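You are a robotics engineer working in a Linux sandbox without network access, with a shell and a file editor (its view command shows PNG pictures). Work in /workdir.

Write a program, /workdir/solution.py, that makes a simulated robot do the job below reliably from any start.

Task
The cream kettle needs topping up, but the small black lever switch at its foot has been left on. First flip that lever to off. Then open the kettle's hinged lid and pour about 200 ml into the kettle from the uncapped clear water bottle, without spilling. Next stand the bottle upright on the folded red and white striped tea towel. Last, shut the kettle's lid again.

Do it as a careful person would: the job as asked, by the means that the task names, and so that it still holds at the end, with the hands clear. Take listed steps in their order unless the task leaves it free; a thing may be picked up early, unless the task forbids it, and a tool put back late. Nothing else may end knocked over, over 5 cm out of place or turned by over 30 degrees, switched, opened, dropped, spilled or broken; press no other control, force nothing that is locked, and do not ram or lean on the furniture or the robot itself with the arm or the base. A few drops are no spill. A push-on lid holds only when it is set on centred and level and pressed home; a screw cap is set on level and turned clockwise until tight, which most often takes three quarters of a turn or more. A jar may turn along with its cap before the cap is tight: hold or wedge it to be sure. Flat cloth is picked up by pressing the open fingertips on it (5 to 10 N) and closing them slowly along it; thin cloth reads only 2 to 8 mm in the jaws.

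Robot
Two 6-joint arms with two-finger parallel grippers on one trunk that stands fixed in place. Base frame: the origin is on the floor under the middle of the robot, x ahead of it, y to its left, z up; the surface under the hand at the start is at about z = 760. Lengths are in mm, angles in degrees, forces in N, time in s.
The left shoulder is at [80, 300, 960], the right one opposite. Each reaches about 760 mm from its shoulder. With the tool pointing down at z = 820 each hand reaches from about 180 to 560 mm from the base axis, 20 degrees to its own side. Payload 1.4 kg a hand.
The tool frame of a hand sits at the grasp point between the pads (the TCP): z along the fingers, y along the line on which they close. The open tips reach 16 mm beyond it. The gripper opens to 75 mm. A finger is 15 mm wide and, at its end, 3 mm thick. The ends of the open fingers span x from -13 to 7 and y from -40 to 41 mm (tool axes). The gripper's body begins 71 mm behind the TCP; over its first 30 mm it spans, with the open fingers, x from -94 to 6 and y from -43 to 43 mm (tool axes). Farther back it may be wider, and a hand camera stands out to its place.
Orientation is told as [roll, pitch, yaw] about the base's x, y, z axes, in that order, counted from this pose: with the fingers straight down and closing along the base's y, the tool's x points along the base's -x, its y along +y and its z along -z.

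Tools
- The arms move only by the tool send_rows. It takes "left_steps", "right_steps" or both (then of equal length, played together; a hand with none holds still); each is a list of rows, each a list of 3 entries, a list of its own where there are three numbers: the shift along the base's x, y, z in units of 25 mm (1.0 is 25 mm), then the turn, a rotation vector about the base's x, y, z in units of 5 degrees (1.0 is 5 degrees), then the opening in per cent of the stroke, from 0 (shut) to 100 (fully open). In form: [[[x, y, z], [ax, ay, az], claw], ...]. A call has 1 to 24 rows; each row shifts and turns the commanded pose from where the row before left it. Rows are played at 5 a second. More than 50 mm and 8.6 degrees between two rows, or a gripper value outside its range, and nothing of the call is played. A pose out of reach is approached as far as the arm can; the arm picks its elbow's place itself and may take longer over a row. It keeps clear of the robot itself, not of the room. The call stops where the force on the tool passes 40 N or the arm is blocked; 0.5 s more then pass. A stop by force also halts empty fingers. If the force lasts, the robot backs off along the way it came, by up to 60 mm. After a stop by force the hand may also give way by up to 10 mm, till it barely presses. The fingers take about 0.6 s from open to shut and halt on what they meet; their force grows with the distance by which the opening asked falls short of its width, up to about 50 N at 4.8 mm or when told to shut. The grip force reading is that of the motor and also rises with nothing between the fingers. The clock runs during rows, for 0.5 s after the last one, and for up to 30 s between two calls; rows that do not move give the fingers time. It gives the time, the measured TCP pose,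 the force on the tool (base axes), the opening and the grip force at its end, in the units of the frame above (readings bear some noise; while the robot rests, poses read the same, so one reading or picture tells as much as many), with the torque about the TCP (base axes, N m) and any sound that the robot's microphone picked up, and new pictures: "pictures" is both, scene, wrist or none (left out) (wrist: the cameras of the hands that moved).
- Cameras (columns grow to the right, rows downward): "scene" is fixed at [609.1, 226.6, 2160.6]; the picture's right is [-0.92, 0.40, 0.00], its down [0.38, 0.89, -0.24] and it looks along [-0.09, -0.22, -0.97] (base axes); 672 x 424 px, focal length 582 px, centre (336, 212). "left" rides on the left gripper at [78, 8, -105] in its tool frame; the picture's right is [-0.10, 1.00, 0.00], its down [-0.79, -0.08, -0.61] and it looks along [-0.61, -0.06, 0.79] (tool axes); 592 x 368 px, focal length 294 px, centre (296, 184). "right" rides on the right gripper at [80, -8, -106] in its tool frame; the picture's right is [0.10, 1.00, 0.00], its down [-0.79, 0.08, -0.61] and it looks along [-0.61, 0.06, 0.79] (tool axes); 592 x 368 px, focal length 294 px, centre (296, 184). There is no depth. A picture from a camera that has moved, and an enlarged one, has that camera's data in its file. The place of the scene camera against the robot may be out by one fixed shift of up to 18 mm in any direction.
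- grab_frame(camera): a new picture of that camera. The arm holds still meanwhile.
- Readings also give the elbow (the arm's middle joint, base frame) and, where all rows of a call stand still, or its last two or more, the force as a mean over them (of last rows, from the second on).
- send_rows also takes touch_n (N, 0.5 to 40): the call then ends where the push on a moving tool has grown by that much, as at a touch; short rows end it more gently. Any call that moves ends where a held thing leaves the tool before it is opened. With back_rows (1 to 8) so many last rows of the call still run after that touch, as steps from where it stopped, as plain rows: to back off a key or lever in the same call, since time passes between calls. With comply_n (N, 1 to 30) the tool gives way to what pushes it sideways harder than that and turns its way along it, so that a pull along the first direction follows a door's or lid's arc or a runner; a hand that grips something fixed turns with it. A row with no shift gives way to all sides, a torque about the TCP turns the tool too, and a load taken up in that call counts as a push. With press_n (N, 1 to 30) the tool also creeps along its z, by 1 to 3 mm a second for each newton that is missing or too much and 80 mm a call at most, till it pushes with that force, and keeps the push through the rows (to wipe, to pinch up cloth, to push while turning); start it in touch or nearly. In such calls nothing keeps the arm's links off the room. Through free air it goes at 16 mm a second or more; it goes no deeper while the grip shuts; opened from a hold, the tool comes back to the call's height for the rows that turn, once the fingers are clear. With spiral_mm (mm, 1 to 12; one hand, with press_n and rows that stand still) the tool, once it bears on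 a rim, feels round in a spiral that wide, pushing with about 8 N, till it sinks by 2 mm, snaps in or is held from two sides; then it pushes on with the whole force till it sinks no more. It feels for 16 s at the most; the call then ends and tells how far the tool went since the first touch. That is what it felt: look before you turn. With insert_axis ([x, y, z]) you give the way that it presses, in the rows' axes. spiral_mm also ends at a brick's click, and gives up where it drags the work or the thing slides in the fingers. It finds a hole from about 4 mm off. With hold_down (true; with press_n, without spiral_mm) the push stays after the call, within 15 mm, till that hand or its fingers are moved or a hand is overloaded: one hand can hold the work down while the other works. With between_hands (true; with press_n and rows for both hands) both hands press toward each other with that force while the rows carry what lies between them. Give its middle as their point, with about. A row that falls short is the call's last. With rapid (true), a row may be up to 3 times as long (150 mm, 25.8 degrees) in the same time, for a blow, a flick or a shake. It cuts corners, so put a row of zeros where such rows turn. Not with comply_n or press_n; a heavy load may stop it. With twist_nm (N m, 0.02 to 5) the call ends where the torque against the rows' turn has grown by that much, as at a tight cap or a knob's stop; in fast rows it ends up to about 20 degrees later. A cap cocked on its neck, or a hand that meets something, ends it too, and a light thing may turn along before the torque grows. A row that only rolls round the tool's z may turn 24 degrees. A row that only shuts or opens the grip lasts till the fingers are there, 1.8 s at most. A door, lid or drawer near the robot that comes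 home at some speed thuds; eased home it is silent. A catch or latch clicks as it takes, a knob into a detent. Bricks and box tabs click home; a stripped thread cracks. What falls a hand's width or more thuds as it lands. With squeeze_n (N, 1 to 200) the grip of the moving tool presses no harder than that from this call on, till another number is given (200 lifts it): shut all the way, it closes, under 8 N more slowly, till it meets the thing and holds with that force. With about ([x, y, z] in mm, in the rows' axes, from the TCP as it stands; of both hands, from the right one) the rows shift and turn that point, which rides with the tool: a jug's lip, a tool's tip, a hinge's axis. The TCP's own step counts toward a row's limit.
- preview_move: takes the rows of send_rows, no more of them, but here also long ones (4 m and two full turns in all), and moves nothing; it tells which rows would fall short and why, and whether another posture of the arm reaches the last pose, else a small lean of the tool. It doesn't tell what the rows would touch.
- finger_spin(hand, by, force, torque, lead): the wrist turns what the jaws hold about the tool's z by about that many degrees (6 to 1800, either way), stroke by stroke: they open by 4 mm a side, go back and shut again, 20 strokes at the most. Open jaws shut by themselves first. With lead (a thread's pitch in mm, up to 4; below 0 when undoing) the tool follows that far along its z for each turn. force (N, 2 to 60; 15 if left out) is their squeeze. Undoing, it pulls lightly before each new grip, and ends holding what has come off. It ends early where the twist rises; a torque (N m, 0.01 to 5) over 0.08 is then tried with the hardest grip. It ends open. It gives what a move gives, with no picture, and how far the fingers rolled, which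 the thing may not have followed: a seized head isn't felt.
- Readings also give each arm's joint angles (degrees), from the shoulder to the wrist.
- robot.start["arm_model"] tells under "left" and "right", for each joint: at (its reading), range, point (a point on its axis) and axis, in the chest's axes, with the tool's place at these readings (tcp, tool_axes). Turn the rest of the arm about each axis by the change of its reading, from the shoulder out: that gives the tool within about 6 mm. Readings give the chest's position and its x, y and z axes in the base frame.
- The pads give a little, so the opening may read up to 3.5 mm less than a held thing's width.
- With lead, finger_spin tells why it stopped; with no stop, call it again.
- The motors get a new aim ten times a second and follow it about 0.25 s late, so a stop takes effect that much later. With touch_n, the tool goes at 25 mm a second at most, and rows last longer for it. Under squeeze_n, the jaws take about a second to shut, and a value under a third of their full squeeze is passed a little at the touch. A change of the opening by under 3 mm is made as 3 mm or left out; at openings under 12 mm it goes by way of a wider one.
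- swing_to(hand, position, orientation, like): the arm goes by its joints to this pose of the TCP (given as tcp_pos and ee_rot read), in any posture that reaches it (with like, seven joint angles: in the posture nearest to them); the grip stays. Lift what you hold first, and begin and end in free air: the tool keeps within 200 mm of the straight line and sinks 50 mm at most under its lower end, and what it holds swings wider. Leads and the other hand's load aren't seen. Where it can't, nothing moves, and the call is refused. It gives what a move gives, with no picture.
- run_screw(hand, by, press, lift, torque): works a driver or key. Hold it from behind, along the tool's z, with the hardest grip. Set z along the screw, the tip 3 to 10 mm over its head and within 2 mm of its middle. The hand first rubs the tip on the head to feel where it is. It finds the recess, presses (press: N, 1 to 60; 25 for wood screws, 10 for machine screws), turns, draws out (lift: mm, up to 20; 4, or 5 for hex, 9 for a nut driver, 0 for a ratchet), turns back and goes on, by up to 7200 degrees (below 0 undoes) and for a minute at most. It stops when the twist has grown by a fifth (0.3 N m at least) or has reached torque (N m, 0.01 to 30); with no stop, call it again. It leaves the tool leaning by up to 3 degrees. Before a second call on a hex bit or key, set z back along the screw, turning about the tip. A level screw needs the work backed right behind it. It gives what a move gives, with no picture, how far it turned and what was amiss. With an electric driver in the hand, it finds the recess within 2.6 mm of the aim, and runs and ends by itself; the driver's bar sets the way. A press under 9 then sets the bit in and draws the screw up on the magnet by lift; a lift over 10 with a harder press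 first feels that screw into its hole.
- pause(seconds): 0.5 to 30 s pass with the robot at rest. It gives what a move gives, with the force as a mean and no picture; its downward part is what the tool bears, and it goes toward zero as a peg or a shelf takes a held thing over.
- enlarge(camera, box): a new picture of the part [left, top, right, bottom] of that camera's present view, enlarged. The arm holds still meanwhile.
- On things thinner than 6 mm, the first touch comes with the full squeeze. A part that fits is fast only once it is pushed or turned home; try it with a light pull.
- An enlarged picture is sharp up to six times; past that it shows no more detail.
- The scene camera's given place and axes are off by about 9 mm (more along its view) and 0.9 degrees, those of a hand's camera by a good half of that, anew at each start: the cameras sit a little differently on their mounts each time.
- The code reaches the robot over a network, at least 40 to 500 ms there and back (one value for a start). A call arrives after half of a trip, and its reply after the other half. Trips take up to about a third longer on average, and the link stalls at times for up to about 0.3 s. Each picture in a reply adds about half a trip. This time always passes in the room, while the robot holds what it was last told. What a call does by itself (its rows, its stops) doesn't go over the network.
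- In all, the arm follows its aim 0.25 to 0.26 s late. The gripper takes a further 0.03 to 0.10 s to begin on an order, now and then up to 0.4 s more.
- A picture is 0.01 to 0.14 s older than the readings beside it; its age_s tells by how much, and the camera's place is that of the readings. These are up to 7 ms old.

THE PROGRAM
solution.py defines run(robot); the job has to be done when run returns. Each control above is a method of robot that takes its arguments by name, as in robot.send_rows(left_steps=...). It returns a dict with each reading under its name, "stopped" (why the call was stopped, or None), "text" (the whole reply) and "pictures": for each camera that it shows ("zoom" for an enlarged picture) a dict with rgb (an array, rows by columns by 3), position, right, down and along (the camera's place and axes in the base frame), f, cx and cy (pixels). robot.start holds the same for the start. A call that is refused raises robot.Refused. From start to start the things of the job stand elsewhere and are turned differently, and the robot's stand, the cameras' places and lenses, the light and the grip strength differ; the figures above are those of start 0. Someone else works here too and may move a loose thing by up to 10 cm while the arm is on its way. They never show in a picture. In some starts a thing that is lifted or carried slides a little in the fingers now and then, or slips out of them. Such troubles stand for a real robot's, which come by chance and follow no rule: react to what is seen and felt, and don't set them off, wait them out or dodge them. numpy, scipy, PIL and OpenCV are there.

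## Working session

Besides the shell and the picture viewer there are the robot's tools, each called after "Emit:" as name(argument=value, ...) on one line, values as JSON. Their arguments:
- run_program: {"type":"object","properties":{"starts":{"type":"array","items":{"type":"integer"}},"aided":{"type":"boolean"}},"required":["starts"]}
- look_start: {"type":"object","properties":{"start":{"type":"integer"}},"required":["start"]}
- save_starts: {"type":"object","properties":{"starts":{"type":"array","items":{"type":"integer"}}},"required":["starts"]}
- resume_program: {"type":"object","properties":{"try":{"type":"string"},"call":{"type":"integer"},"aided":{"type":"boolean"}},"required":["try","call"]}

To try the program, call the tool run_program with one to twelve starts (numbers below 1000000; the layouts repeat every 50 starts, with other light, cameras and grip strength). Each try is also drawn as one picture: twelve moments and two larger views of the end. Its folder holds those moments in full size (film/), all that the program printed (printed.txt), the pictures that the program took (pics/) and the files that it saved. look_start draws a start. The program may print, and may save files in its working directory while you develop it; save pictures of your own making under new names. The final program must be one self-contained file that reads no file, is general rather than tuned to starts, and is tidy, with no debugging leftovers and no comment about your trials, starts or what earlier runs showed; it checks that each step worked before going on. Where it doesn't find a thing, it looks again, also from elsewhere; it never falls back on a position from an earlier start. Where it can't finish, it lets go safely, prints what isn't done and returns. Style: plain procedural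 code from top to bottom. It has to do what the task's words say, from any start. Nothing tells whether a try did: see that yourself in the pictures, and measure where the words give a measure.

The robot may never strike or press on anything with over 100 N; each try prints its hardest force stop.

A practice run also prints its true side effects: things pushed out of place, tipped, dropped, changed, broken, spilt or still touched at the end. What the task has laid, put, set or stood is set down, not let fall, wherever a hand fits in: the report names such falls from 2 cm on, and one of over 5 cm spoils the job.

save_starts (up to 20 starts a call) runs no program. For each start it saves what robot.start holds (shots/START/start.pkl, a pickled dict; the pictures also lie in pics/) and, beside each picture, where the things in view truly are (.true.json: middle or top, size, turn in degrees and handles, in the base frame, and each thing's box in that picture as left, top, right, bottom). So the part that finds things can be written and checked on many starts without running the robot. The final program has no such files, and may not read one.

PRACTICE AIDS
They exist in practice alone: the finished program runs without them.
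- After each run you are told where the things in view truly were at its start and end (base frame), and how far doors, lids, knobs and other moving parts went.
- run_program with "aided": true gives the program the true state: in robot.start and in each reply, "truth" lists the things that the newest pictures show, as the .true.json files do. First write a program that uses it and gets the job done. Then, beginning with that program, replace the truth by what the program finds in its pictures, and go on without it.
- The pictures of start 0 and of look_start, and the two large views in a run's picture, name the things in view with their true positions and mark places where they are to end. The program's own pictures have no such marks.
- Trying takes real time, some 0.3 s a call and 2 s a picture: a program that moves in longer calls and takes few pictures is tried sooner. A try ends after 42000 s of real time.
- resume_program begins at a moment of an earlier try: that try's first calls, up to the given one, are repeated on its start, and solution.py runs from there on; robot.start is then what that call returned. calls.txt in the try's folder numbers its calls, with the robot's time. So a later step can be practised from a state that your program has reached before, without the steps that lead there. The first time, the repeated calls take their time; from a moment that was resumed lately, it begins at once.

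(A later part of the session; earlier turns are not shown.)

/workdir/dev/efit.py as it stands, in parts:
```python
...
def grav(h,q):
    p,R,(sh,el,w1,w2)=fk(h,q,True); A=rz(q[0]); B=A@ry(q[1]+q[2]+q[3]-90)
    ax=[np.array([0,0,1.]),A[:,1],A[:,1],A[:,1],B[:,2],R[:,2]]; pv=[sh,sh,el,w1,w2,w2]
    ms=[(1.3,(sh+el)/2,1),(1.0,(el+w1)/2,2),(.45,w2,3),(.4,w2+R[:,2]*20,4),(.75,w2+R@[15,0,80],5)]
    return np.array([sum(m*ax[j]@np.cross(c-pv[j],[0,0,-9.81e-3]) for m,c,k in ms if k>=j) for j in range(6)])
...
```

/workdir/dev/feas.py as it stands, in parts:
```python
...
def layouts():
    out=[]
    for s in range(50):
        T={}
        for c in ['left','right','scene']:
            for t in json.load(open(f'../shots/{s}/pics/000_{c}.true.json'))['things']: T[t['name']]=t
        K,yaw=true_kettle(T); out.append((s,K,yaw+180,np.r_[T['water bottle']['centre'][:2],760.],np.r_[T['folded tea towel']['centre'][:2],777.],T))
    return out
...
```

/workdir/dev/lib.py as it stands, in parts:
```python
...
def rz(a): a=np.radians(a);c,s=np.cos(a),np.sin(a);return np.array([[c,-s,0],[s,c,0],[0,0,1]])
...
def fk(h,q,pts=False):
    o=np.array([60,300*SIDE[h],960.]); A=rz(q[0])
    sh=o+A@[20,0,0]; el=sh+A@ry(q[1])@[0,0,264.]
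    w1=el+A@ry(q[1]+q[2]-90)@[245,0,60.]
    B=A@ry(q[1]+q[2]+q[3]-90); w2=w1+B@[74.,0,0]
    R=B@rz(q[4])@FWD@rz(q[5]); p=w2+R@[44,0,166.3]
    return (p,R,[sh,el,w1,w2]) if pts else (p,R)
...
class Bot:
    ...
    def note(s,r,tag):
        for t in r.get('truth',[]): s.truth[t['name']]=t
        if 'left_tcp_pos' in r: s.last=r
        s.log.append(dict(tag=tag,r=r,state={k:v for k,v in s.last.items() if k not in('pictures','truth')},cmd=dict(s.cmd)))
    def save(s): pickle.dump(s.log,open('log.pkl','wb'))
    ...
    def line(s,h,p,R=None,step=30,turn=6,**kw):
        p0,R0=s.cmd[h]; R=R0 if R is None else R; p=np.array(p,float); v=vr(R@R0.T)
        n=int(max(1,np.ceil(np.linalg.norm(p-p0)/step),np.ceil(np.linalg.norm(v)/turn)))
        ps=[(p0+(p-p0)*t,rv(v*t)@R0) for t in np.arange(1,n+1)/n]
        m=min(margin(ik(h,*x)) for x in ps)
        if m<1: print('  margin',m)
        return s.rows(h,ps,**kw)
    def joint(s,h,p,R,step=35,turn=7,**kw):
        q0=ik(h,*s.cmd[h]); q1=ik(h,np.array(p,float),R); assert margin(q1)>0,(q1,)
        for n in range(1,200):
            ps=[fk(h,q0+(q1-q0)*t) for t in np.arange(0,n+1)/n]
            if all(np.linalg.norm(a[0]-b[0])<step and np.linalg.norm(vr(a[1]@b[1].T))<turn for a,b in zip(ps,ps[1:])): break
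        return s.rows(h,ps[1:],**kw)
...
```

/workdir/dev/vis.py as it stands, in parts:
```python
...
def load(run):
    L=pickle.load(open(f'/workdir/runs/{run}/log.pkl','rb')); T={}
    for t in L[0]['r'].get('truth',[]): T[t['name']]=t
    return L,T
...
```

```bash
cd /workdir/dev; cat > t4.py <<'EOF'
from feas import *
import cv2
LY=layouts()
names={}
for s,K,hd,B,Tw,T in LY:
    for c in ['left','right','scene']:
        for t in json.load(open(f'../shots/{s}/pics/000_{c}.true.json'))['things']:
            if 'size' in t or 'corners' in t:
                P=(np.array(t['centre'])-K)@rz(hd-90)
                names.setdefault(t['name'],{})[s]=(P,t.get('size'),t.get('foot_top_z',[0,t.get('top_z')]),t.get('yaw',0)-hd+90)
for n,d in names.items():
    P=np.array([v[0] for v in d.values()]); v=list(d.values())[0]
    print(n,len(d),P.min(0)[:2].round(),P.max(0)[:2].round(),v[1],v[2],round(v[3]))
print()
for s,K,hd,B,Tw,T in LY: print(s,K[:2].round(),hd,B[:2],Tw[:2],end=' | ' if s%2==0 else '\n')
EOF
python3 t4.py
```

```text
water bottle 50 [-319.  104.] [-144.  326.] [64.0, 64.0, 213.0] [760.0, 973.0] 98
kettle 50 [  0. -31.] [  0. -31.] [219.0, 156.0, 196.0] [776.0, 972.0] -90
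folded tea towel 50 [-337. -103.] [-253.  114.] [158.0, 164.0, 17.0] [759.0, 777.0] -27
lid 50 [-300. -390.] [-250. -239.] [66.0, 65.0, 26.0] [900.0, 926.0] -90
coffee jar 48 [-301. -390.] [-299. -389.] [80.0, 80.0, 163.0] [760.0, 923.0] -90
kitchen timer 47 [-170. -340.] [-170. -340.] [62.0, 62.0, 34.0] [760.0, 794.0] -90
teaspoon 50 [-110. -110.] [-110. -109.] [140.0, 29.0, 14.0] [760.0, 774.0] -78
sponge 46 [ -60. -400.] [ -60. -400.] None [0, 792.0] 0
kettle base 40 [-1. -0.] [1. 0.] [179.0, 179.0, 23.0] [760.0, 783.0] -90
mobile phone 21 [-75. 685.] [-74. 685.] [71.0, 9.0, 146.0] [760.0, 769.0] 76
table ironing board 47 [ 65. 360.] [ 66. 360.] [480.0, 300.0, 16.0] [760.0, 776.0] -90
creased handkerchief 49 [ 68. 357.] [ 69. 358.] None [0, 781.0] 0
spray bottle 30 [  70. -400.] [  70. -400.] [111.0, 58.0, 270.0] [760.0, 1030.0] -80
kettle cord 3 [163.   1.] [163.   2.] None [0, 822.0] -45
iron cord 1 [321. 210.] [321. 210.] None [0, 900.0] -45
kettle plug 1 [290.  94.] [290.  94.] [36.0, 45.0, 46.0] [753.0, 809.0] -88
iron 3 [315. 514.] [315. 514.] [280.0, 115.0, 151.0] [774.0, 925.0] -90
grey charging lead 3 [190. 704.] [190. 704.] None [0, 930.0] -45
silicone iron rest 3 [316. 515.] [316. 515.] [310.0, 140.0, 14.0] [760.0, 774.0] -90
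power bank 1 [-84. 785.] [-84. 785.] [62.0, 22.0, 100.0] [760.0, 782.0] 108

0 [ 700. -110.] 90.0 [534. 203.] [ 405. -193.] | 1 [ 650. -110.] 90.0 [401.  95.] [ 386. -161.]
2 [ 650. -110.] 90.0 [426. 171.] [352. -23.] | 3 [467. 452.] 135.0 [161. 554.] [234. 209.]
4 [650. -10.] 90.0 [381. 254.] [355. -71.] | 5 [ 650. -110.] 90.0 [504. 159.] [ 326. -114.]
6 [650. -60.] 90.0 [379. 222.] [353. -75.] | 7 [700. -60.] 90.0 [422. 118.] [365. -66.]
8 [700. -60.] 90.0 [453. 167.] [418. -34.] | 9 [ 600. -110.] 90.0 [352. 111.] [323. -99.]
10 [ 650. -110.] 90.0 [349.  73.] [ 380. -121.] | 11 [700. -60.] 90.0 [429. 187.] [404. -97.]
12 [650. -10.] 90.0 [500. 289.] [371. -29.] | 13 [ 600. -110.] 90.0 [410. 216.] [310. -40.]
14 [650. -60.] 90.0 [425.  92.] [ 336. -122.] | 15 [600. -60.] 90.0 [417. 238.] [ 274. -114.]
16 [650. -10.] 90.0 [395. 207.] [379. -32.] | 17 [644. 134.] 135.0 [284. 148.] [ 513. -127.]
18 [650. -60.] 90.0 [362.  99.] [ 337. -141.] | 19 [600. -60.] 90.0 [400. 181.] [ 298. -163.]
20 [ 700. -110.] 90.0 [541. 182.] [ 381. -154.] | 21 [700. -60.] 90.0 [526. 251.] [413. -44.]
22 [650. -60.] 90.0 [360. 181.] [393.  -7.] | 23 [700. -60.] 90.0 [478. 167.] [368.   2.]
24 [650. -10.] 90.0 [355. 248.] [379. -12.] | 25 [600. -60.] 90.0 [450. 229.] [ 336. -104.]
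26 [ 650. -110.] 90.0 [354.  46.] [ 371. -162.] | 27 [650. -10.] 90.0 [342. 215.] [344. -23.]
28 [ 650. -110.] 90.0 [421. 159.] [360. -92.] | 29 [650. -60.] 90.0 [409. 198.] [377. -42.]
30 [ 700. -110.] 90.0 [541. 144.] [ 414. -161.] | 31 [650. -10.] 90.0 [393. 130.] [356. -95.]
32 [714.  63.] 135.0 [329.  54.] [ 448. -115.] | 33 [650. -10.] 90.0 [421. 238.] [344. -10.]
34 [600. -60.] 90.0 [341. 224.] [279. -79.] | 35 [ 700. -110.] 90.0 [525. 198.] [368. -31.]
36 [ 700. -110.] 90.0 [539. 119.] [ 369. -169.] | 37 [600. -60.] 90.0 [297.  89.] [ 330. -128.]
38 [650. -60.] 90.0 [413. 151.] [ 357. -108.] | 39 [ 650. -110.] 90.0 [387.  62.] [ 336. -107.]
40 [650. -60.] 90.0 [352. 175.] [327. -82.] | 41 [ 600. -110.] 90.0 [305.  48.] [ 289. -130.]
42 [650. -60.] 90.0 [493. 240.] [397.  54.] | 43 [600. -10.] 90.0 [431. 211.] [304. -61.]
44 [714.  63.] 135.0 [327.  53.] [ 479. -142.] | 45 [714.  63.] 135.0 [354. -28.] [ 493. -165.]
46 [700. -60.] 90.0 [520. 255.] [ 397. -107.] | 47 [ 650. -110.] 90.0 [415.  -6.] [ 327. -175.]
48 [700. -60.] 90.0 [457. 166.] [ 396. -118.] | 49 [600. -60.] 90.0 [401. 110.] [301. -85.]
```

```bash
cd /workdir/dev; python3 - <<'EOF'
import pickle,numpy as np
C=[];G=[]
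for s in range(50):
    d=pickle.load(open(f'../shots/{s}/start.pkl','rb')); C.append(d['chest position']+list(d['left_tcp_pos'])+list(d['right_tcp_pos']))
C=np.array(C); print(C.min(0),C.max(0)); print(d.keys())
EOF
mkdir -p parts; cat > parts/a_head.py <<'EOF'
"""Switch the kettle off, top it up from the bottle, stand the bottle on the towel, shut the lid.

Lengths are in mm and angles in degrees. Everything is found with the two hand cameras.
"""
import itertools

import cv2
import numpy as np
from scipy.optimize import least_squares
from scipy.spatial.transform import Rotation

TABLE = 760.0
UP = np.array([0.0, 0.0, 1.0])

# The arms
SIDES = {"left": 1.0, "right": -1.0}
LOWEST = np.array([-148.0, -88, 2, -88, -88, -118])
HIGHEST = np.array([148.0, 118, 175, 88, 88, 118])
FRICTION_LAG = np.array([0.22, 0.45, 0.42, 0.36, 0.33, 0.33])
FLEX = np.array([0, 0.1, 0.05, 0.35, 0.3, 0.3])
WRIST_TO_TCP = np.array([44.0, 0, 166.3])
TOOL_DOWN = np.diag([-1.0, 1, -1])
TOOL_AHEAD = np.array([[0.0, 0, 1], [0, 1, 0], [-1, 0, 0]])
STROKE = 75.0

# The kettle, from the middle of its foot, with x toward the spout
RIM = 213.0
HINGE = np.array([-62.0, 0, 215])
KNOB = np.array([13.0, 0, 238])
LID_OPEN = 82.0
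LEVER_BEARING = 120.0
LEVER_PIVOT = np.array([73.0, 0, 38])
LEVER_ON = 14.0


class Unfinished(Exception):
    """The job cannot go on."""


# ---------------------------------------------------------------- geometry

def rx(angle):
    c, s = np.cos(np.radians(angle)), np.sin(np.radians(angle))
    return np.array([[1, 0, 0], [0, c, -s], [0, s, c]])


def ry(angle):
    c, s = np.cos(np.radians(angle)), np.sin(np.radians(angle))
    return np.array([[c, 0, s], [0, 1, 0], [-s, 0, c]])


def rz(angle):
    c, s = np.cos(np.radians(angle)), np.sin(np.radians(angle))
    return np.array([[c, -s, 0], [s, c, 0], [0, 0, 1]])


def turn_by(vector):
    return Rotation.from_rotvec(np.radians(vector)).as_matrix()


def turn_of(matrix):
    return np.degrees(Rotation.from_matrix(matrix).as_rotvec())


def length(v):
    return np.linalg.norm(v, axis=-1)


def unit(v):
    return v / (length(v)[..., None] + 1e-9)


def bearing(v):
    return np.degrees(np.arctan2(v[1], v[0]))


def wrapped(angle):
    return (angle + 180) % 360 - 180


def pointing(heading, pitch, roll=0.0):
    """Tool axes with the fingers along a heading, pitched below the level."""
    return rz(heading) @ ry(pitch) @ TOOL_AHEAD @ rz(roll)


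def circle(radius, height, angles):
    a = np.radians(angles)
    return np.stack(np.broadcast_arrays(radius * np.cos(a), radius * np.sin(a), height), -1)


def placed(pose, points):
    return pose[0] + np.asarray(points, float) @ pose[1].T


def within(pose, points):
    return (np.asarray(points, float) - pose[0]) @ pose[1]


def chained(outer, inner):
    return placed(outer, inner[0]), outer[1] @ inner[1]


def inverted(pose):
    return -pose[0] @ pose[1], pose[1].T


def shifted(pose, by):
    return pose[0] + by, pose[1]


def backed(pose, distance):
    return pose[0] - distance * pose[1][:, 2], pose[1]


def between(start, end, count):
    turn = turn_of(end[1] @ start[1].T)
    return [(start[0] + t * (end[0] - start[0]), turn_by(t * turn) @ start[1])
            for t in np.linspace(0, 1, count + 1)[1:]]


# ---------------------------------------------------------------- arm model

def links(arm, q):
    """The tool's pose, and the places of shoulder, elbow and the two wrist joints."""
    swing = rz(q[0])
    shoulder = arm["root"] + 20 * swing[:, 0]
    elbow = shoulder + swing @ ry(q[1]) @ [0, 0, 264.0]
    wrist = elbow + swing @ ry(q[1] + q[2] - 90) @ [245, 0, 60.0]
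    bent = swing @ ry(q[1] + q[2] + q[3] - 90)
    palm = wrist + 74 * bent[:, 0]
    axes = bent @ rz(q[4]) @ TOOL_AHEAD @ rz(q[5])
    return (palm + axes @ WRIST_TO_TCP, axes), (shoulder, elbow, wrist, palm)


def forward(arm, q):
    return links(arm, q)[0]


def inverse(arm, pose):
    """Joint angles for a tool pose; None where it is out of reach."""
    palm = pose[0] - pose[1] @ WRIST_TO_TCP - arm["root"]
    swing = bearing(palm)
    axes = rz(-swing) @ pose[1]
    sideways = np.degrees(np.arcsin(np.clip(axes[1, 2], -1, 1)))
    pitch = bearing([axes[0, 2], -axes[2, 2]])
    roll = bearing((pointing(0, pitch) @ rx(-sideways)).T @ axes[:, 0])
    out = np.hypot(palm[0], palm[1]) - 20 - 74 * np.cos(np.radians(pitch))
    up = palm[2] + 74 * np.sin(np.radians(pitch))
    forearm = np.hypot(245, 60)
    cosine = (out ** 2 + up ** 2 - 264 ** 2 - forearm ** 2) / (2 * 264 * forearm)
    if abs(cosine) > 1:
        return None
    bend = np.arccos(cosine)
    lean = bearing([up, out]) - bearing([264 + forearm * cosine, forearm * np.sin(bend)])
    elbow = np.degrees(bend) + bearing([245, 60])
    return np.array([swing, lean, elbow, pitch + 90 - lean - elbow, sideways, roll])


def leeway(q):
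    """Degrees to the nearest joint limit or to the stretched elbow."""
    if q is None:
        return -99.0
    return min((q - LOWEST).min(), (HIGHEST - q).min(), (q[2] - 22) / 2)


def joint_axes(arm, q):
    (_, axes), (_, elbow, wrist, palm) = links(arm, q)
    across = rz(q[0])[:, 1]
    lines = np.array([UP, across, across, across, np.cross(unit(palm - wrist), across), axes[:, 2]])
    return lines, np.array([arm["root"], arm["root"] + 20 * rz(q[0])[:, 0], elbow, wrist, palm, palm])


def weight_torques(arm, q):
    """Torque in N m that the arm's own weight and its load put on each joint."""
    (tcp, axes), (shoulder, elbow, wrist, palm) = links(arm, q)
    lines, pivots = joint_axes(arm, q)
    masses = np.array([1.3, 1.0, 0.45, 0.4, 0.75, arm["load"]])
    places = np.array([(shoulder + elbow) / 2, (elbow + wrist) / 2, palm, palm + 20 * axes[:, 2],
                       palm + axes @ [15, 0, 80], tcp])
    carried = np.array([1, 2, 3, 4, 5, 5]) >= np.arange(6)[:, None]
    moments = (carried * masses) @ places - (carried @ masses)[:, None] * pivots
    return (np.cross(moments, -9.81e-3 * UP) * lines).sum(1)


def misreading(arm, q):
    """How far the joints truly lie from their readings."""
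    return arm["offsets"] + arm["flex"] * weight_torques(arm, q)


def joints_now(arm):
    return arm["read"] + misreading(arm, arm["read"])


def tool_now(arm):
    return forward(arm, joints_now(arm))


def read_pose(reply, hand):
    axes = Rotation.from_euler("xyz", reply[hand + "_ee_rot"], degrees=True).as_matrix()
    return np.array(reply[hand + "_tcp_pos"], float), axes @ TOOL_DOWN


def camera_axes(picture):
    u, _, v = np.linalg.svd(np.array([picture["right"], picture["down"], picture["along"]]).T)
    return u @ v


def new_arm(robot, hand):
    tool = read_pose(robot.start, hand)
    picture = robot.start["pictures"][hand]
    arm = dict(hand=hand, side=SIDES[hand], root=np.array([60, 300 * SIDES[hand], 960.0]),
               aim=tool, sag=np.zeros(6), way=np.zeros(6), opening=STROKE, load=0.0, hold=None,
               offsets=np.zeros(6), flex=FLEX.copy(), skew=np.zeros(3), views=[],
               mount=chained(inverted(tool), (np.array(picture["position"]), camera_axes(picture))),
               brightest=picture["rgb"].max(2), tint=None)
    take_readings(arm, robot.start)
    return arm


def take_readings(arm, reply):
    hand = arm["hand"]
    arm["read"] = inverse(arm, read_pose(reply, hand))
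    arm["gap"] = reply[hand + "_finger_gap"]
    arm["force"] = np.array(reply[hand + "_ft_force"])
    arm["torque"] = np.array(reply[hand + "_wrist_torque"])

EOF
cat > parts/b_move.py <<'EOF'

# ---------------------------------------------------------------- moving

def send(job, arm, poses, **options):
    """Play commanded poses as rows. Returns why the call was stopped, or None."""
    rows, last = [], arm["aim"]
    for pose in poses:
        rows.append([((pose[0] - last[0]) / 25).tolist(), (turn_of(pose[1] @ last[1].T) / 5).tolist(),
                     100 * arm["opening"] / STROKE])
        last = pose
    reply = job["robot"].send_rows(**{arm["hand"] + "_steps": rows}, **options)
    for each in job["arms"].values():
        take_readings(each, reply)
    job["reply"] = reply
    now = read_pose(reply, arm["hand"])
    lost = reply["stopped"] or length(now[0] - last[0]) > 40
    arm["aim"] = now if lost else last
    return reply["stopped"] or ("fell short" if lost else None)


def follow(job, arm, path, speed=40.0, **options):
    """Move through true joint angles, easing in and out, with the commands ahead of the friction.

    speed is the longest row in mm. Returns why the move was stopped, or None.
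    """
    wanted = np.array([arm["read"]] + [q - misreading(arm, q) for q in path])
    ways, way = [arm["way"]], arm["way"]
    for step in np.diff(wanted, axis=0):
        way = np.where(abs(step) > 0.04, np.sign(step), way)
        ways.append(way)
    commands = wanted + arm["sag"] + FRICTION_LAG * np.array(ways)
    commands[0] = inverse(arm, arm["aim"])
    fine = np.array([a + t * (b - a) for a, b in zip(commands, commands[1:]) for t in (0, .25, .5, .75)]
                    + [commands[-1]])
    poses = [forward(arm, q) for q in fine]
    steps = [max(length(b[0] - a[0]), 5.8 * length(turn_of(b[1] @ a[1].T))) + 1e-6
             for a, b in zip(poses, poses[1:])]
    run = np.r_[0, np.cumsum(steps)]
    calls = int(np.ceil(1.5 * run[-1] / speed / 23))
    count = int(np.ceil(1.5 * run[-1] / speed / calls)) + 1
    t = np.arange(1, count + 1) / count
    for call in range(calls):
        marks = run[-1] * (call + t * t * (3 - 2 * t)) / calls
        rows = np.array([np.interp(marks, run, column) for column in fine.T]).T
        stopped = send(job, arm, [forward(arm, q) for q in rows], **options)
        if stopped:
            arm["sag"], arm["way"] = np.zeros(6), np.zeros(6)
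            return stopped
    arm["way"] = way
    arm["sag"] = np.clip(commands[-1] - arm["read"] - FRICTION_LAG * way, -2.5, 2.5)
    return None


def solved(arm, poses):
    path = [inverse(arm, pose) for pose in poses]
    if min(map(leeway, path)) < -3:
        raise Unfinished("the %s arm cannot reach far enough" % arm["hand"])
    return path


def glide(job, arm, pose, speed=15.0, **options):
    """Move the tool in a straight line."""
    now = tool_now(arm)
    count = 1 + int(max(length(pose[0] - now[0]) / 15, length(turn_of(pose[1] @ now[1].T)) / 5))
    return follow(job, arm, solved(arm, between(now, pose, count)), speed, **options)


def settle(job, arm, pose, tolerance=1.5):
    """Correct until the tool rests at the pose. Returns the distance that is left."""
    for attempt in range(6):
        now = tool_now(arm)
        miss = max(length(pose[0] - now[0]), 2 * length(turn_of(pose[1] @ now[1].T)))
        if miss < tolerance or attempt == 5 or glide(job, arm, pose, 6):
            break
    return miss


def set_fingers(job, arm, opening, **options):
    arm["opening"] = opening
    send(job, arm, [arm["aim"]] * 4, **options)

EOF
cat > parts/c_see.py <<'EOF'

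# ---------------------------------------------------------------- pictures

def camera_at(arm, tool):
    return chained(tool, (arm["mount"][0], arm["mount"][1] @ turn_by(arm["skew"])))


def pixels(view, camera, points):
    p = within(camera, points)
    return view["centre"] + view["f"] * p[..., :2] / np.maximum(p[..., 2:], 1.0)


def sample(image, uv):
    """Interpolated values at pixel places of any shape."""
    flat = np.clip(uv, -9, 2000).astype(np.float32).reshape(-1, 2) - 0.5
    grid = np.vstack([flat, np.zeros((-len(flat) % 1024, 2), np.float32)]).reshape(-1, 1024, 2)
    found = cv2.remap(image, grid, None, cv2.INTER_LINEAR, borderMode=cv2.BORDER_REPLICATE)
    return found.reshape(grid.size // 2, -1)[:len(flat)].reshape(uv.shape[:-1] + image.shape[2:])


def soft(x):
    return (1 / (1 + np.exp(-np.clip(x, -30, 30)))).astype(np.float32)


def finger_outline(side, gap):
    shape = np.array([(6, 0, 16), (-7, 0, 16), (-21, 0, 2), (-50, 0, -30), (-70, 0, -58), (6, 30, -66),
                      (6, 19, -36), (6, 9.5, -14), (6, 6.3, -1), (6, 3.2, 15)])
    return (shape + [0, gap / 2, 0]) * [1, side, 1]


def free_of_hand(arm, view):
    """1 where the picture shows the room, 0 on the hand itself and along the picture's border."""
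    wide = arm["gap"] / 2 + 30
    body = [(6, -wide, -59), (6, wide, -59), (-94, wide + 30, -100), (-94, -wide - 30, -100)]
    mask = np.ones(view["rgb"].shape[:2], np.uint8)
    for part in (finger_outline(1, arm["gap"]), finger_outline(-1, arm["gap"]), body):
        corners = np.round(pixels(view, arm["mount"], part)).astype(np.int32)
        cv2.fillConvexPoly(mask, cv2.convexHull(corners), 0)
    free = (cv2.distanceTransform(mask, cv2.DIST_L2, 3) > view["f"] / 50).astype(np.float32)
    free[:2] = free[-2:] = free[:, :2] = free[:, -2:] = 0
    return free


def new_view(arm, picture):
    """A picture with the joint readings that go with it and its maps of dark and cream."""
    rgb = picture["rgb"].astype(np.float32)
    view = dict(rgb=rgb, f=picture["f"], centre=np.array([picture["cx"], picture["cy"]], float),
                read=arm["read"], camera=camera_at(arm, tool_now(arm)))
    view["free"] = free_of_hand(arm, view)
    smooth = np.log(cv2.GaussianBlur(rgb, (0, 0), 1.0) + 8)
    light = cv2.GaussianBlur(rgb.mean(2), (0, 0), 0.6)
    bright = np.percentile(light, 85)
    tones = smooth[..., :2] - smooth[..., 1:]
    if arm["tint"] is None:
        arm["tint"] = np.median(tones[light > bright], axis=0)
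    view["red"], view["yellow"] = np.moveaxis(tones - arm["tint"], 2, 0)
    view["light"] = light / bright
    view["dark"] = soft((0.42 - view["light"]) / 0.04)
    view["cream"] = (soft((view["yellow"] - 0.05) / 0.012) * soft((0.17 - view["yellow"]) / 0.015)
                     * (1 - view["dark"]))
    return view


def look(job, arm):
    picture = job["robot"].grab_frame(camera=arm["hand"])["pictures"][arm["hand"]]
    if arm["gap"] > STROKE - 1:
        arm["brightest"] = np.maximum(arm["brightest"], picture["rgb"].max(2))
    arm["lens"] = dict(f=picture["f"], centre=np.array([picture["cx"], picture["cy"]], float))
    return new_view(arm, picture)


def look_closely(job, arm, point, radius):
    """An enlarged picture of the ball about a point."""
    camera = camera_at(arm, tool_now(arm))
    size = 2 * arm["lens"]["centre"]
    half = arm["lens"]["f"] * radius / within(camera, point)[2]
    half = np.clip(half, size[1] / 12, size[1] / 2) * size / size[1]
    middle = np.clip(pixels(arm["lens"], camera, point), half, size - half)
    box = [int(x) for x in np.r_[middle - half, middle + half]]
    return new_view(arm, job["robot"].enlarge(camera=arm["hand"], box=box)["pictures"]["zoom"])


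def measure_mount(arm):
    """Place the camera on the hand by where it sees the open fingertips."""
    lens, tips, seen = arm["lens"], [], []
    for side in (-1, 1):
        tips.append([6, side * (STROKE / 2 + 2), 16])
        expected = pixels(lens, arm["mount"], tips[-1])
        outline = pixels(lens, arm["mount"], finger_outline(side, STROKE)) - expected + [14, 9]
        pattern = np.full((36 * 8, 28 * 8), 255, np.uint8)
        cv2.fillPoly(pattern, [np.round(outline * 8 - 0.5).astype(np.int32)], 0)
        pattern = cv2.resize(pattern, (28, 36), interpolation=cv2.INTER_AREA).astype(np.float32)
        left, top = np.round(expected - [54, 41]).astype(int)
        window = arm["brightest"][top:top + 100, left:left + 108].astype(np.float32)
        window = np.minimum(window, np.float32(2.6 * np.percentile(window, 8) + 10))
        match = cv2.matchTemplate(window, cv2.GaussianBlur(pattern, (0, 0), 0.7), cv2.TM_CCOEFF_NORMED)
        row, column = np.add(np.unravel_index(match[1:-1, 1:-1].argmax(), match[1:-1, 1:-1].shape), 1)
        if match[row, column] < 0.8:
            return
        peak = [0.5 * (a - c) / min(a - 2 * b + c, -1e-6)
                for a, b, c in (match[row, column - 1:column + 2], match[row - 1:row + 2, column])]
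        seen.append(np.add([left + column + 14, top + row + 9], peak))
    axes = arm["mount"][1]
    place = least_squares(lambda p: (pixels(lens, (p, axes), tips) - seen).ravel(), arm["mount"][0]).x
    arm["mount"] = place, axes


def pose_seeing(arm, eye, target, roll=0.0):
    """The tool pose with the camera at eye and the target in the clear part of its picture."""
    sight = target - eye
    axes = pointing(bearing(sight), bearing([length(sight[:2]), -sight[2]]), roll) @ ry(27)
    return eye - axes @ arm["mount"][0], axes


# ---------------------------------------------------------------- finding the kettle

def kettle_radius(height):
    return 78.6 - 0.1053 * (height - 32.4)


def kettle_outline(eye):
    """Edge points seen from eye, their tangents, the way out of the cream or the base, their kinds.

    Kinds: 0 cream to dark, 1 cream to anything, 2 dark to anything.
    """
    parts = []

    def add(radius, height, angles, upright, outward, kind, facing, wanted=True):
        points = circle(radius, height, angles)
        out = unit(points * [1, 1, 0])
        around, rising = np.cross(UP, out), UP - 0.1053 * out
        normal = outward * (around if upright else UP)
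        if upright and kind == 1:
            normal = out
        shown = wanted & (((out + 0.1 * UP) * unit(eye - points)).sum(1) > facing)
        parts.append(np.c_[points, rising if upright else around, normal + 0 * points,
                           np.full(len(points), kind)][shown])

    a = np.arange(0, 360, 4.0)
    off_handle, off_lever = abs(a - 180), abs(a - LEVER_BEARING)
    add(78.6, 32.4, a, False, -1, 0, 0.25, (off_handle > 25) & (off_lever > 9))
    add(60.1, 208, a, False, 1, 1, 0.25, (off_handle > 25) & (off_handle < 125))
    add(89.5, 0.5, a, False, -1, 2, 0.2, (off_handle > 25) & (off_lever > 22))
    z = np.arange(42, 186, 6.0)
    half = np.degrees(np.arccos(np.clip(kettle_radius(eye[2]) / length(eye[:2]), -1, 1)))
    for angle in (bearing(eye) - half, bearing(eye) + half):
        add(kettle_radius(z), z, angle, True, 1, 1, -1, abs(angle % 360 - 180) > 22)
    z = np.arange(56, 150, 7.0)
    add(kettle_radius(z), z, 67.9 + (z - 100) / 1000, True, 1, 0, 0.35)
    add(kettle_radius(z), z, 87.9 - (z - 100) / 1000, True, -1, 0, 0.35)
    add(kettle_radius(49.8), 49.8, np.linspace(72, 84, 4), False, 1, 0, 0.35)
    add(kettle_radius(159.9), 159.9, np.linspace(72, 84, 4), False, -1, 0, 0.35)
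    table = np.vstack(parts)
    return table[:, :3], table[:, 3:6], table[:, 6:9], table[:, 9]


def kettle_edges(view, camera, reach):
    """Match the outline to edges within reach pixels; camera is in the kettle's frame."""
    points, tangents, outward, kinds = kettle_outline(camera[0])
    uv = pixels(view, camera, points)
    along = unit(pixels(view, camera, points + tangents) - uv)
    across = np.c_[-along[:, 1], along[:, 0]]
    across *= np.sign(((pixels(view, camera, points + outward) - uv) * across).sum(1))[:, None]
    steps = np.arange(-reach - 6, reach + 6.1, 0.5)
    grid = (uv[:, None, None] + steps[:, None, None] * across[:, None, None]
            + np.array([[-1.2], [0], [1.2]]) * along[:, None, None])
    cream, dark, colour = (sample(view[name], grid).mean(2) for name in ("cream", "dark", "rgb"))
    inner = np.arange(12, len(steps) - 12)

    def mean(profile, first, last):
        total = np.cumsum(profile, 1)
        return (total[:, inner + last] - total[:, inner + first - 1]) / (last - first + 1)

    cream_ends = mean(cream, -8, -1) - mean(cream, 1, 8)
    dark_begins = mean(dark, 1, 4) - mean(dark, -8, -1) + 0.3
    score = np.choose(kinds.astype(int)[:, None],
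                      [np.minimum(cream_ends, dark_begins), cream_ends, mean(dark, -8, -1) - mean(dark, 1, 8)])
    best = np.argmax(score - 0.25 * (steps[inner] / reach) ** 2, 1)[:, None]
    rows = np.arange(len(points))[:, None]
    strip = colour[rows, inner[best] + np.arange(-8, 9)]
    slope = length(strip[:, 2:] - strip[:, :-2])
    near = np.argmax((slope * np.exp(-np.arange(-7, 8) ** 2 / 32))[:, 2:-2], 1)[:, None] + np.arange(5)
    weight = np.maximum(slope[rows, near] - 0.5 * slope[rows, near].max(1, keepdims=True), 1e-9)
    offset = steps[inner[best]][:, 0] + 0.5 * np.average(near - 7, axis=1, weights=weight)
    hits = uv + offset[:, None] * across
    good = (score[rows, best][:, 0] > 0.4) & (sample(view["free"], hits) > 0.5)
    return (points[good], hits[good], across[good]), (sample(view["free"], uv) > 0.5).sum()


def edge_errors(view, camera, edges):
    points, hits, across = edges
    return ((pixels(view, camera, points) - hits) * across).sum(1)


def robust(errors, scale):
    return np.sign(errors) * np.sqrt(np.log1p((errors / scale) ** 2))


def fit_kettle(view, guess, tilt, height):
    """The kettle's pose that fits the picture, or None; tilt and height say how free those are."""
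    def pose(x):
        return guess[0] + x[:3], turn_by(x[3:]) @ guess[1]

    def camera(x):
        return chained(inverted(pose(x)), view["camera"])

    def residuals(x):
        return np.r_[robust(edge_errors(view, camera(x), edges), max(0.5, reach / 5)),
                     x / [30, 30, height, tilt, tilt, 4]]

    x = np.zeros(6)
    for reach in (20, 12, 8, 4, 3):
        edges, shown = kettle_edges(view, camera(x), reach)
        if len(edges[0]) < 20:
            return None
        x = least_squares(residuals, x, max_nfev=15).x
    close = abs(edge_errors(view, camera(x), edges)) < 1
    view["edges"] = tuple(part[close] for part in edges)
    view["share"] = close.sum() / max(shown, 1)
    return pose(x) if close.sum() >= 40 and view["share"] > 0.6 else None


def search_kettle(view, tilt):
    """The best place and heading for a cream cone on a black base anywhere on the table."""
    marks = np.array([(kettle_radius(z), a, z, 0) for z in (42, 80, 120, 160, 198)
                      for a in (-62, -35, -12, 12, 35, 62)]
                     + [(r, a, z, 1) for r, z in ((89, 12), (80, 27)) for a in range(-60, 61, 24)]
                     + [(35, -80, 220, 1), (35, 80, 220, 1), (45, 0, 218, 1), (0, 0, 223, 1)]
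                     + [(kettle_radius(z) + 13, a, z, 2) for z in (55, 90, 125, 160) for a in (-85, 85)])
    maps = cv2.GaussianBlur(np.dstack([view["cream"], view["dark"], view["free"]]), (0, 0), 1.5)
    eye = view["camera"][0]

    def best_of(feet, rolls):
        angles = marks[:, 1] + bearing((eye - feet).T)[:, None]
        points = feet[:, None] + circle(marks[:, 0], marks[:, 2], angles)
        found = []
        for roll in rolls:
            cream, dark, free = np.moveaxis(sample(maps, pixels(view, (eye, view["camera"][1] @ rz(roll)),
                                                                points)), 2, 0)
            score = sum((value * free)[:, marks[:, 3] == kind].mean(1) for kind, value in
                        enumerate([cream - 0.4, 0.8 * (dark - 0.4), 0.6 * (0.3 - cream)]))
            found.append((score.max(), roll, feet[score.argmax()]))
        return max(found, key=lambda entry: entry[0])

    def lattice(*axes):
        return np.stack(np.meshgrid(*axes), -1).reshape(-1, 3).astype(float)

    heights = TABLE + 8 * tilt * np.array([-1, -0.5, 0, 0.5, 1])
    _, roll, foot = best_of(lattice(np.arange(280, 900, 16), np.arange(-650, 651, 16), heights), (-tilt, 0, tilt))
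    near = np.arange(-18, 19, 6)
    _, roll, foot = best_of(foot + lattice(near, near, near), roll + tilt * np.array([-0.5, 0, 0.5]))
    camera = eye, view["camera"][1] @ rz(roll)

    z = np.arange(58, 156, 12.0)
    marks = np.array([(kettle_radius(h), a, h, 1) for h in z for a in (72, 79, 86)]
                     + [(kettle_radius(h) + 3, 180, h, 1) for h in (50, 55, 60, 190, 195, 200)]
                     + [(80, LEVER_BEARING, 36, 1), (84, LEVER_BEARING, 38, 1)]
                     + [(kettle_radius(h), a, h, -1.3) for h in z for a in (61, 97)])
    headings = np.arange(0, 360, 3.0)
    points = circle(marks[:, 0], marks[:, 2], marks[:, 1] + headings[:, None])
    facing = np.clip(4 * ((unit(points * [1, 1, 0]) + 0.1 * UP) * unit(eye - foot - points)).sum(2) - 0.8, 0, 1)
    uv = pixels(view, camera, foot + points)
    score = (1 - sample(view["cream"], uv) - 0.2 * (marks[:, 3] > 0)) * sample(view["free"], uv) * facing
    pose = foot, rz(headings[(score @ marks[:, 3]).argmax()])
    return chained(view["camera"], chained(inverted(camera), pose))


def upright(pose):
    return pose[0], rz(bearing(pose[1][:, 0]))


def calibrate(job):
    """Fit the joints' misreadings and the kettle's place to all pictures of it; gives their errors."""
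    arms = [arm for arm in job["arms"].values() if arm["views"]]
    foot, heading = job["kettle"][0], bearing(job["kettle"][1][:, 0])
    spread = np.r_[1.2, 2.5, 2.5, 3, 3, 4, 0.5, 0.5, 0.5, 1e-3, 0.06, 0.06, 0.2, 0.2, 0.2]

    def errors(x):
        job["kettle"] = np.array([x[0], x[1], TABLE + x[2]]), rz(x[3])
        found = []
        for arm, own in zip(arms, x[4:].reshape(-1, 15) * spread):
            arm["offsets"], arm["skew"], arm["flex"] = own[:6], own[6:9], FLEX + own[9:]
            for view in arm["views"]:
                view["camera"] = camera_at(arm, forward(arm, view["read"] + own[:6] + arm["flex"] * view["weight"]))
                found.append(edge_errors(view, chained(inverted(job["kettle"]), view["camera"]), view["edges"]))
        return found

    for arm in arms:
        for view in arm["views"]:
            view["weight"] = weight_torques(arm, view["read"])
    start = np.r_[foot[:2], 0, heading, np.zeros(15 * len(arms))]
    x = least_squares(lambda x: np.r_[np.concatenate(errors(x)) / 5, x[2] / 3, x[4:]], start, x_scale="jac").x
    return [np.sqrt(np.mean(e ** 2)) for e in errors(x)]

EOF
python3 - <<'EOF'
import numpy as np
src=''.join(open(f'/workdir/dev/parts/{n}.py').read() for n in ('a_head','b_move','c_see'))
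exec(src)
import lib
rng=np.random.default_rng(0)
arm=dict(root=np.array([60,300,960.]),load=0)
for i in range(4):
    q=rng.uniform([-70,-40,50,-60,-65,-100],[70,50,150,84,65,100])
    print(abs(inverse(arm,forward(arm,q))-q).max(), abs(forward(arm,q)[0]-lib.fk('left',q)[0]).max(), weight_torques(arm,q))
exec(open('/workdir/dev/efit.py').read().split('def model')[0].split("ALL=")[1].split('\n',1)[1],lib.__dict__); print(lib.grav('left',q))
EOF
```

```text
[-2.000e-01 -2.000e-01  9.598e+02  3.043e+02  2.974e+02  8.843e+02
  3.867e+02 -3.034e+02  8.833e+02] [ 2.000e-01  2.000e-01  9.602e+02  4.974e+02  3.035e+02  8.907e+02
  3.991e+02 -2.220e+02  8.870e+02]
dict_keys(['stopped', 'text', 't', 'left_tcp_pos', 'left_ee_rot', 'left_ft_force', 'left_wrist_torque', 'left_finger_gap', 'left_finger_force', 'left_joint angles', 'left_elbow', 'right_tcp_pos', 'right_ee_rot', 'right_ft_force', 'right_wrist_torque', 'right_finger_gap', 'right_finger_force', 'right_joint angles', 'right_elbow', 'chest position', 'chest axes', 'head pan, tilt', 'pictures', 'arm_model'])
2.1316282072803006e-13 0.0 [ 0.  -0.6  1.7 -0.5  0.5  0. ]
2.842170943040401e-14 0.0 [ 0.   7.6  4.  -0.7 -0.3 -0. ]
1.4210854715202004e-14 0.0 [0.  1.2 6.3 1.3 0.3 0. ]
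9.237055564881302e-14 0.0 [0.  3.2 3.5 0.4 0.3 0. ]
[0.  3.2 3.5 0.4 0.3 0. ]
```

```bash
cd /workdir/dev; cat > parts/d_room.py <<'EOF'

# ---------------------------------------------------------------- keeping clear

PARKED = np.array([0.0, -15, 95, 80, 0, 0])
BOTTLE_SHAPE = [(31, 3), (32, 40), (32, 90), (32, 135), (24, 158), (18, 175), (17, 195), (13, 213)]
BOTTLE_POINTS = np.vstack([circle(r, z, np.arange(0, 360, 30)) for r, z in BOTTLE_SHAPE])
FINGER_POINTS = np.array([(6, 3, 16), (-7, 3, 16), (6, 8, -5), (-26, 8, -5), (6, 14, -25), (-44, 14, -25),
                          (6, 30, -62), (-25, 30, -62), (-50, 30, -62), (-72, 30, -62), (-94, 30, -62)])
BODY_POINTS = np.array(list(itertools.product((6, -44, -94), (-43, 0, 43), (-62, -100)))
                       + list(itertools.product((61, 97), (-26, 26), (-124, -88))) + [(40, 0, -108)]
                       + [(-9, 0, -130), (-79, 0, -130), (-44, 35, -130), (-44, -35, -130)])


def arm_points(arm, q, gap, tips=True):
    """Balls that cover hand and arm: their middles and their radii."""
    tool, (shoulder, elbow, wrist, palm) = links(arm, q)
    finger = FINGER_POINTS[0 if tips else 4:] + [0, gap / 2, 0]
    hand = placed(tool, np.vstack([finger, finger * [1, -1, 1], BODY_POINTS]))
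    limbs = [palm, wrist, elbow, (2 * wrist + elbow) / 3, (wrist + 2 * elbow) / 3, (shoulder + elbow) / 2]
    return np.vstack([hand, limbs]), np.r_[np.zeros(len(hand)), 38, 38, 45, 35, 35, 35]


def outside(*excess):
    """Distance from a box or a drum, given the excess over each of its half sizes."""
    excess = np.array(excess)
    return np.linalg.norm(np.maximum(excess, 0), axis=0) + np.minimum(excess.max(0), 0)


def lid_frame(angle):
    """What the lid's swing does to the kettle's frame."""
    return HINGE - ry(-angle) @ HINGE, ry(-angle)


def distance_to_kettle(job, points, lid):
    local = within(job["kettle"], points)
    x, y, z = local.T
    r = np.hypot(x, y)
    u, v, w = within(lid_frame(lid), local).T
    return np.min([outside(r - kettle_radius(z), z - RIM), outside(r - 90, z - 24),
                   outside(np.hypot(x - 55, y) - 25, abs(z - 200) - 13),
                   outside(abs(x + 100) - 42, abs(y) - 13, abs(z - 125) - 85),
                   outside(np.hypot(u, v) - 62, abs(w - 218) - 7),
                   length(np.c_[u, v, w] - KNOB) - 12,
                   length(local - circle(112, 32, LEVER_BEARING)) - 20], 0)


def clearance(job, arm, q, gap=None, lid=None, tips=True, hold=None):
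    """The least distance of the arm, and of the bottle that it holds, from all that is known."""
    points, radii = arm_points(arm, q, arm["opening"] if gap is None else gap, tips)
    x, y, z = points.T
    gaps = [z - TABLE - 12, outside(abs(x - 47) - 123, abs(y) - 430, abs(z - 828) - 28)]
    if job["bottle"] is not None and hold is None:
        x, y, z = (points - job["bottle"]).T
        gaps += [outside(np.hypot(x, y) - 32, z - 150), outside(np.hypot(x, y) - 18, z - 213)]
    least = (np.min(gaps, 0) - radii).min()
    if hold is not None:
        points = np.vstack([points, placed(chained(forward(arm, q), hold), BOTTLE_POINTS)])
        radii = np.r_[radii, np.zeros(len(BOTTLE_POINTS))]
    if job["kettle"] is not None:
        least = min(least, (distance_to_kettle(job, points, job["lid"] if lid is None else lid) - radii).min())
    other = job["arms"]["left" if arm["hand"] == "right" else "right"]
    theirs, sizes = other["resting"]
    return min(least, (length(points[:, None] - theirs) - radii[:, None] - sizes).min() - 25)


def joint_line(start, end):
    count = 1 + int(abs(end - start).max() / 4)
    return [start + t * (end - start) for t in np.linspace(0, 1, count + 1)[1:]]


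def route(job, arm, start, goal):
    """A clear way between two postures, drawing the arm up and in where it has to; or None."""
    def drawn_in(q, share):
        return q + share * (PARKED - q) * [0, 1, 1, 1, 0, 0]

    wanted = min(35, clearance(job, arm, start) - 4, clearance(job, arm, goal) - 4)
    for first, second in sorted(itertools.product((0, 0.3, 0.6, 1), repeat=2), key=sum):
        stops = [start, drawn_in(start, first), drawn_in(goal, second), goal]
        legs = [joint_line(a, b) for a, b in zip(stops, stops[1:]) if abs(a - b).max() > 0]
        if all(clearance(job, arm, q) > wanted for leg in legs for q in leg):
            return legs
    return None


def travel(job, arm, goal):
    legs = route(job, arm, joints_now(arm), goal)
    if legs is None:
        raise Unfinished("no clear way for the %s arm" % arm["hand"])
    for leg in legs:
        if follow(job, arm, leg):
            raise Unfinished("the %s arm was stopped on its way" % arm["hand"])


def park(job, arm):
    travel(job, arm, PARKED + [12 * arm["side"], 0, 0, 0, 0, 0])
    arm["resting"] = arm_points(arm, joints_now(arm), STROKE)


# ---------------------------------------------------------------- looking round

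def spot_kettle(job, view, doubt):
    """The kettle's pose as this picture shows it, given a doubt in degrees about the camera's."""
    pose = None if job["kettle"] is None else fit_kettle(view, job["kettle"], doubt, 8 * doubt)
    if pose is None or view["share"] < 0.8:
        pose = fit_kettle(view, search_kettle(view, doubt), doubt, 8 * doubt)
    return pose


def lookouts(arm):
    """Postures high over the table, to search it from."""
    return [np.array([swing * arm["side"], -5, 90, bend, 0, 0]) for swing, bend in
            ((-25, 65), (15, 65), (-50, 70), (-25, 85), (50, 75), (15, 85))]


def viewpoints(job, arm, target):
    """Postures high over the robot's side of the table that have the target in view."""
    found = []
    for out, swing, height, roll in itertools.product((130, 220, 310, 400), range(-60, 61, 20),
                                                      (1060, 1150, 1240), (-60, 0, 60)):
        eye = np.r_[arm["root"][:2], 0] + circle(out, height, swing)
        q = inverse(arm, pose_seeing(arm, eye, target, roll))
        if leeway(q) < 8 or not 330 < length(eye - target) < 750 or eye[0] < 150:
            continue
        hand = arm_points(arm, q, STROKE)[0][:-6]
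        if hand[:, 2].min() > TABLE + 260 and abs(hand[:, 1]).max() < 480 and clearance(job, arm, q) > 40:
            found.append(q)
    return found


def study_kettle(job, arm):
    """Look at the kettle from unlike postures, to learn its place and how the joints misread."""
    choices = viewpoints(job, arm, placed(job["kettle"], [0, 0, 110]))
    used = [view["read"] for view in arm["views"]] or [PARKED]
    while choices and len(arm["views"]) < 7 and len(used) < 12:
        unlike = [length((q - used) * [1, 1, 1, 1, 1, 0.5]).min() for q in choices]
        used.append(choices.pop(int(np.argmax(unlike))))
        travel(job, arm, used[-1])
        view = look(job, arm)
        job["seen"].append((arm, view))
        if spot_kettle(job, view, 5 if len(arm["views"]) < 3 else 2) is not None:
            arm["views"].append(view)
            measure_mount(arm)
            print("  ", arm["hand"], used[-1].round(), len(view["edges"][0]), round(view["share"], 2), np.round(calibrate(job), 1))
        else:
            print("  ", arm["hand"], used[-1].round(), "no", view.get("share"))


def survey(job):
    arms = list(job["arms"].values())
    for arm in arms:
        if glide(job, arm, shifted(tool_now(arm), 115 * UP), 40):
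            raise Unfinished("the %s arm cannot rise" % arm["hand"])
        park(job, arm)
    for turn in range(6):
        for arm in arms:
            if job["kettle"] is None:
                travel(job, arm, lookouts(arm)[turn])
                view = look(job, arm)
                job["seen"].append((arm, view))
                pose = spot_kettle(job, view, 5)
                if pose is not None:
                    job["kettle"] = upright(pose)
                    arm["views"].append(view)
                    calibrate(job)
                    study_kettle(job, arm)
                park(job, arm)
    if job["kettle"] is None:
        raise Unfinished("the kettle was not found")
    for arm in arms:
        if not arm["views"]:
            study_kettle(job, arm)
            park(job, arm)


def new_job(robot):
    job = dict(robot=robot, arms={hand: new_arm(robot, hand) for hand in SIDES},
               kettle=None, bottle=None, towel=None, lid=0.0, seen=[])
    for arm in job["arms"].values():
        arm["resting"] = arm_points(arm, arm["read"], STROKE)
        new_view(arm, robot.start["pictures"][arm["hand"]])
    return job

EOF
cat > dv.py <<'EOF'
"""dev harness: loads parts, logs robot calls"""
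import sys,glob,pickle,time,traceback,os
import numpy as np
np.set_printoptions(precision=1,suppress=True,linewidth=200)
for _f in sorted(glob.glob('/workdir/dev/parts/*.py')): exec(compile(open(_f).read(),_f,'exec'),globals())
class Tap:
    def __init__(s,robot):
        s._r=robot; s.start=robot.start; s.Refused=robot.Refused; s.log=[('start',{},robot.start)]; s.truth={}; s.n=0; s._note(robot.start)
    def _note(s,r):
        for t in r.get('truth',[]): s.truth[t['name']]=t
    def __getattr__(s,name):
        f=getattr(s._r,name)
        def call(**kw):
            r=f(**kw); s.n+=1; s.log.append((name,kw,r)); s._note(r)
            odd=[l for l in r['text'].split('\n') if not l.startswith(('left_','right_','t:','chest','head')) and 'joints allow' not in l] if name not in('grab_frame','enlarge') else []
            if odd or r.get('stopped'): print('   !',s.n,name,r.get('stopped'),odd)
            return r
        return call
def true_kettle(T):
    k=T['kettle']; a=np.radians(k['yaw']); K=np.array(k['centre'])-31.4*np.array([np.cos(a),np.sin(a),0]); K[2]=760
    return K,rz(k['yaw']+180)
def dump(job,name='job.pkl'):
    j={k:v for k,v in job.items() if k not in('robot','seen','reply')}
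    j['arms']={h:{k:v for k,v in a.items() if k!='views'} for h,a in job['arms'].items()}
    j['calls']=job['robot'].n
    pickle.dump(j,open(name,'wb'))
def restore(robot,path):
    job=pickle.load(open(path,'rb')); job['robot']=robot; job['seen']=[]
    for a in job['arms'].values(): a['views']=[]
    return job
def harness(robot,body,quiet=True):
    if quiet: sys.stdout=open('out.txt','w',buffering=1)
    tap=Tap(robot); t=time.time()
    try: body(tap)
    except Exception: print(traceback.format_exc()); sys.__stdout__.write(traceback.format_exc()[-600:])
    finally:
        print('calls',tap.n,'real',round(time.time()-t),'cpu',round(time.process_time())); pickle.dump(tap.log,open('log.pkl','wb'))
def say(job,arm,tag,pose=None):
    now=tool_now(arm); e='' if pose is None else f"err {now[0]-pose[0]} {turn_of(now[1]@pose[1].T)}"
    print(f"{job['robot'].n:3d} {job['reply']['t']:6.1f} {arm['hand'][0]} {tag:10s}",now[0],e,'F',arm['force'],'T',list(arm['torque'].round(2).tolist()),'gap',arm['gap'],job['reply'][arm['hand']+'_finger_force'])
def tile(ims,cols,w=None,out='/workdir/dev/s.png'):
    ims=[np.clip(i,0,255).astype(np.uint8) for i in ims]
    w=w or ims[0].shape[1]; h=round(ims[0].shape[0]*w/ims[0].shape[1])
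    ims=[cv2.resize(i,(w,h),interpolation=cv2.INTER_AREA if i.shape[1]>w else cv2.INTER_CUBIC) for i in ims]
    ims+= [ims[0]*0]*(-len(ims)%cols)
    cv2.imwrite(out,np.vstack([np.hstack(ims[i:i+cols]) for i in range(0,len(ims),cols)])[...,::-1])
EOF
cat > ../solution.py <<'EOF'
import sys; sys.path.insert(0,'/workdir/dev')
from dv import *
def body(robot):
    job=new_job(robot)
    survey(job)
    K=true_kettle(robot.truth)
    print('kettle',job['kettle'][0]-K[0],turn_of(job['kettle'][1]@K[1].T))
    for a in job['arms'].values(): print(a['offsets'],a['skew'],a['flex'].round(2).tolist(),a['mount'][0])
    dump(job)
    arm=job['arms']['right']
    p=(np.array([450,-200,1050.]),pointing(15,25))
    travel(job,arm,inverse(arm,p)); say(job,arm,'trav',p)
    for d in ([0,0,0],[20,0,0],[20,0,0],[0,0,-10],[0,0,10],[0,5,0],[0,-5,0],[-30,0,0],[0,0,4],[30,0,0]):
        p=shifted(p,np.array(d,float))
        for k in range(3):
            glide(job,arm,p,15 if k==0 else 6); say(job,arm,str(d).replace(' ',''),p)
def run(robot): harness(robot,body)
EOF
```

```text
(no output)
```

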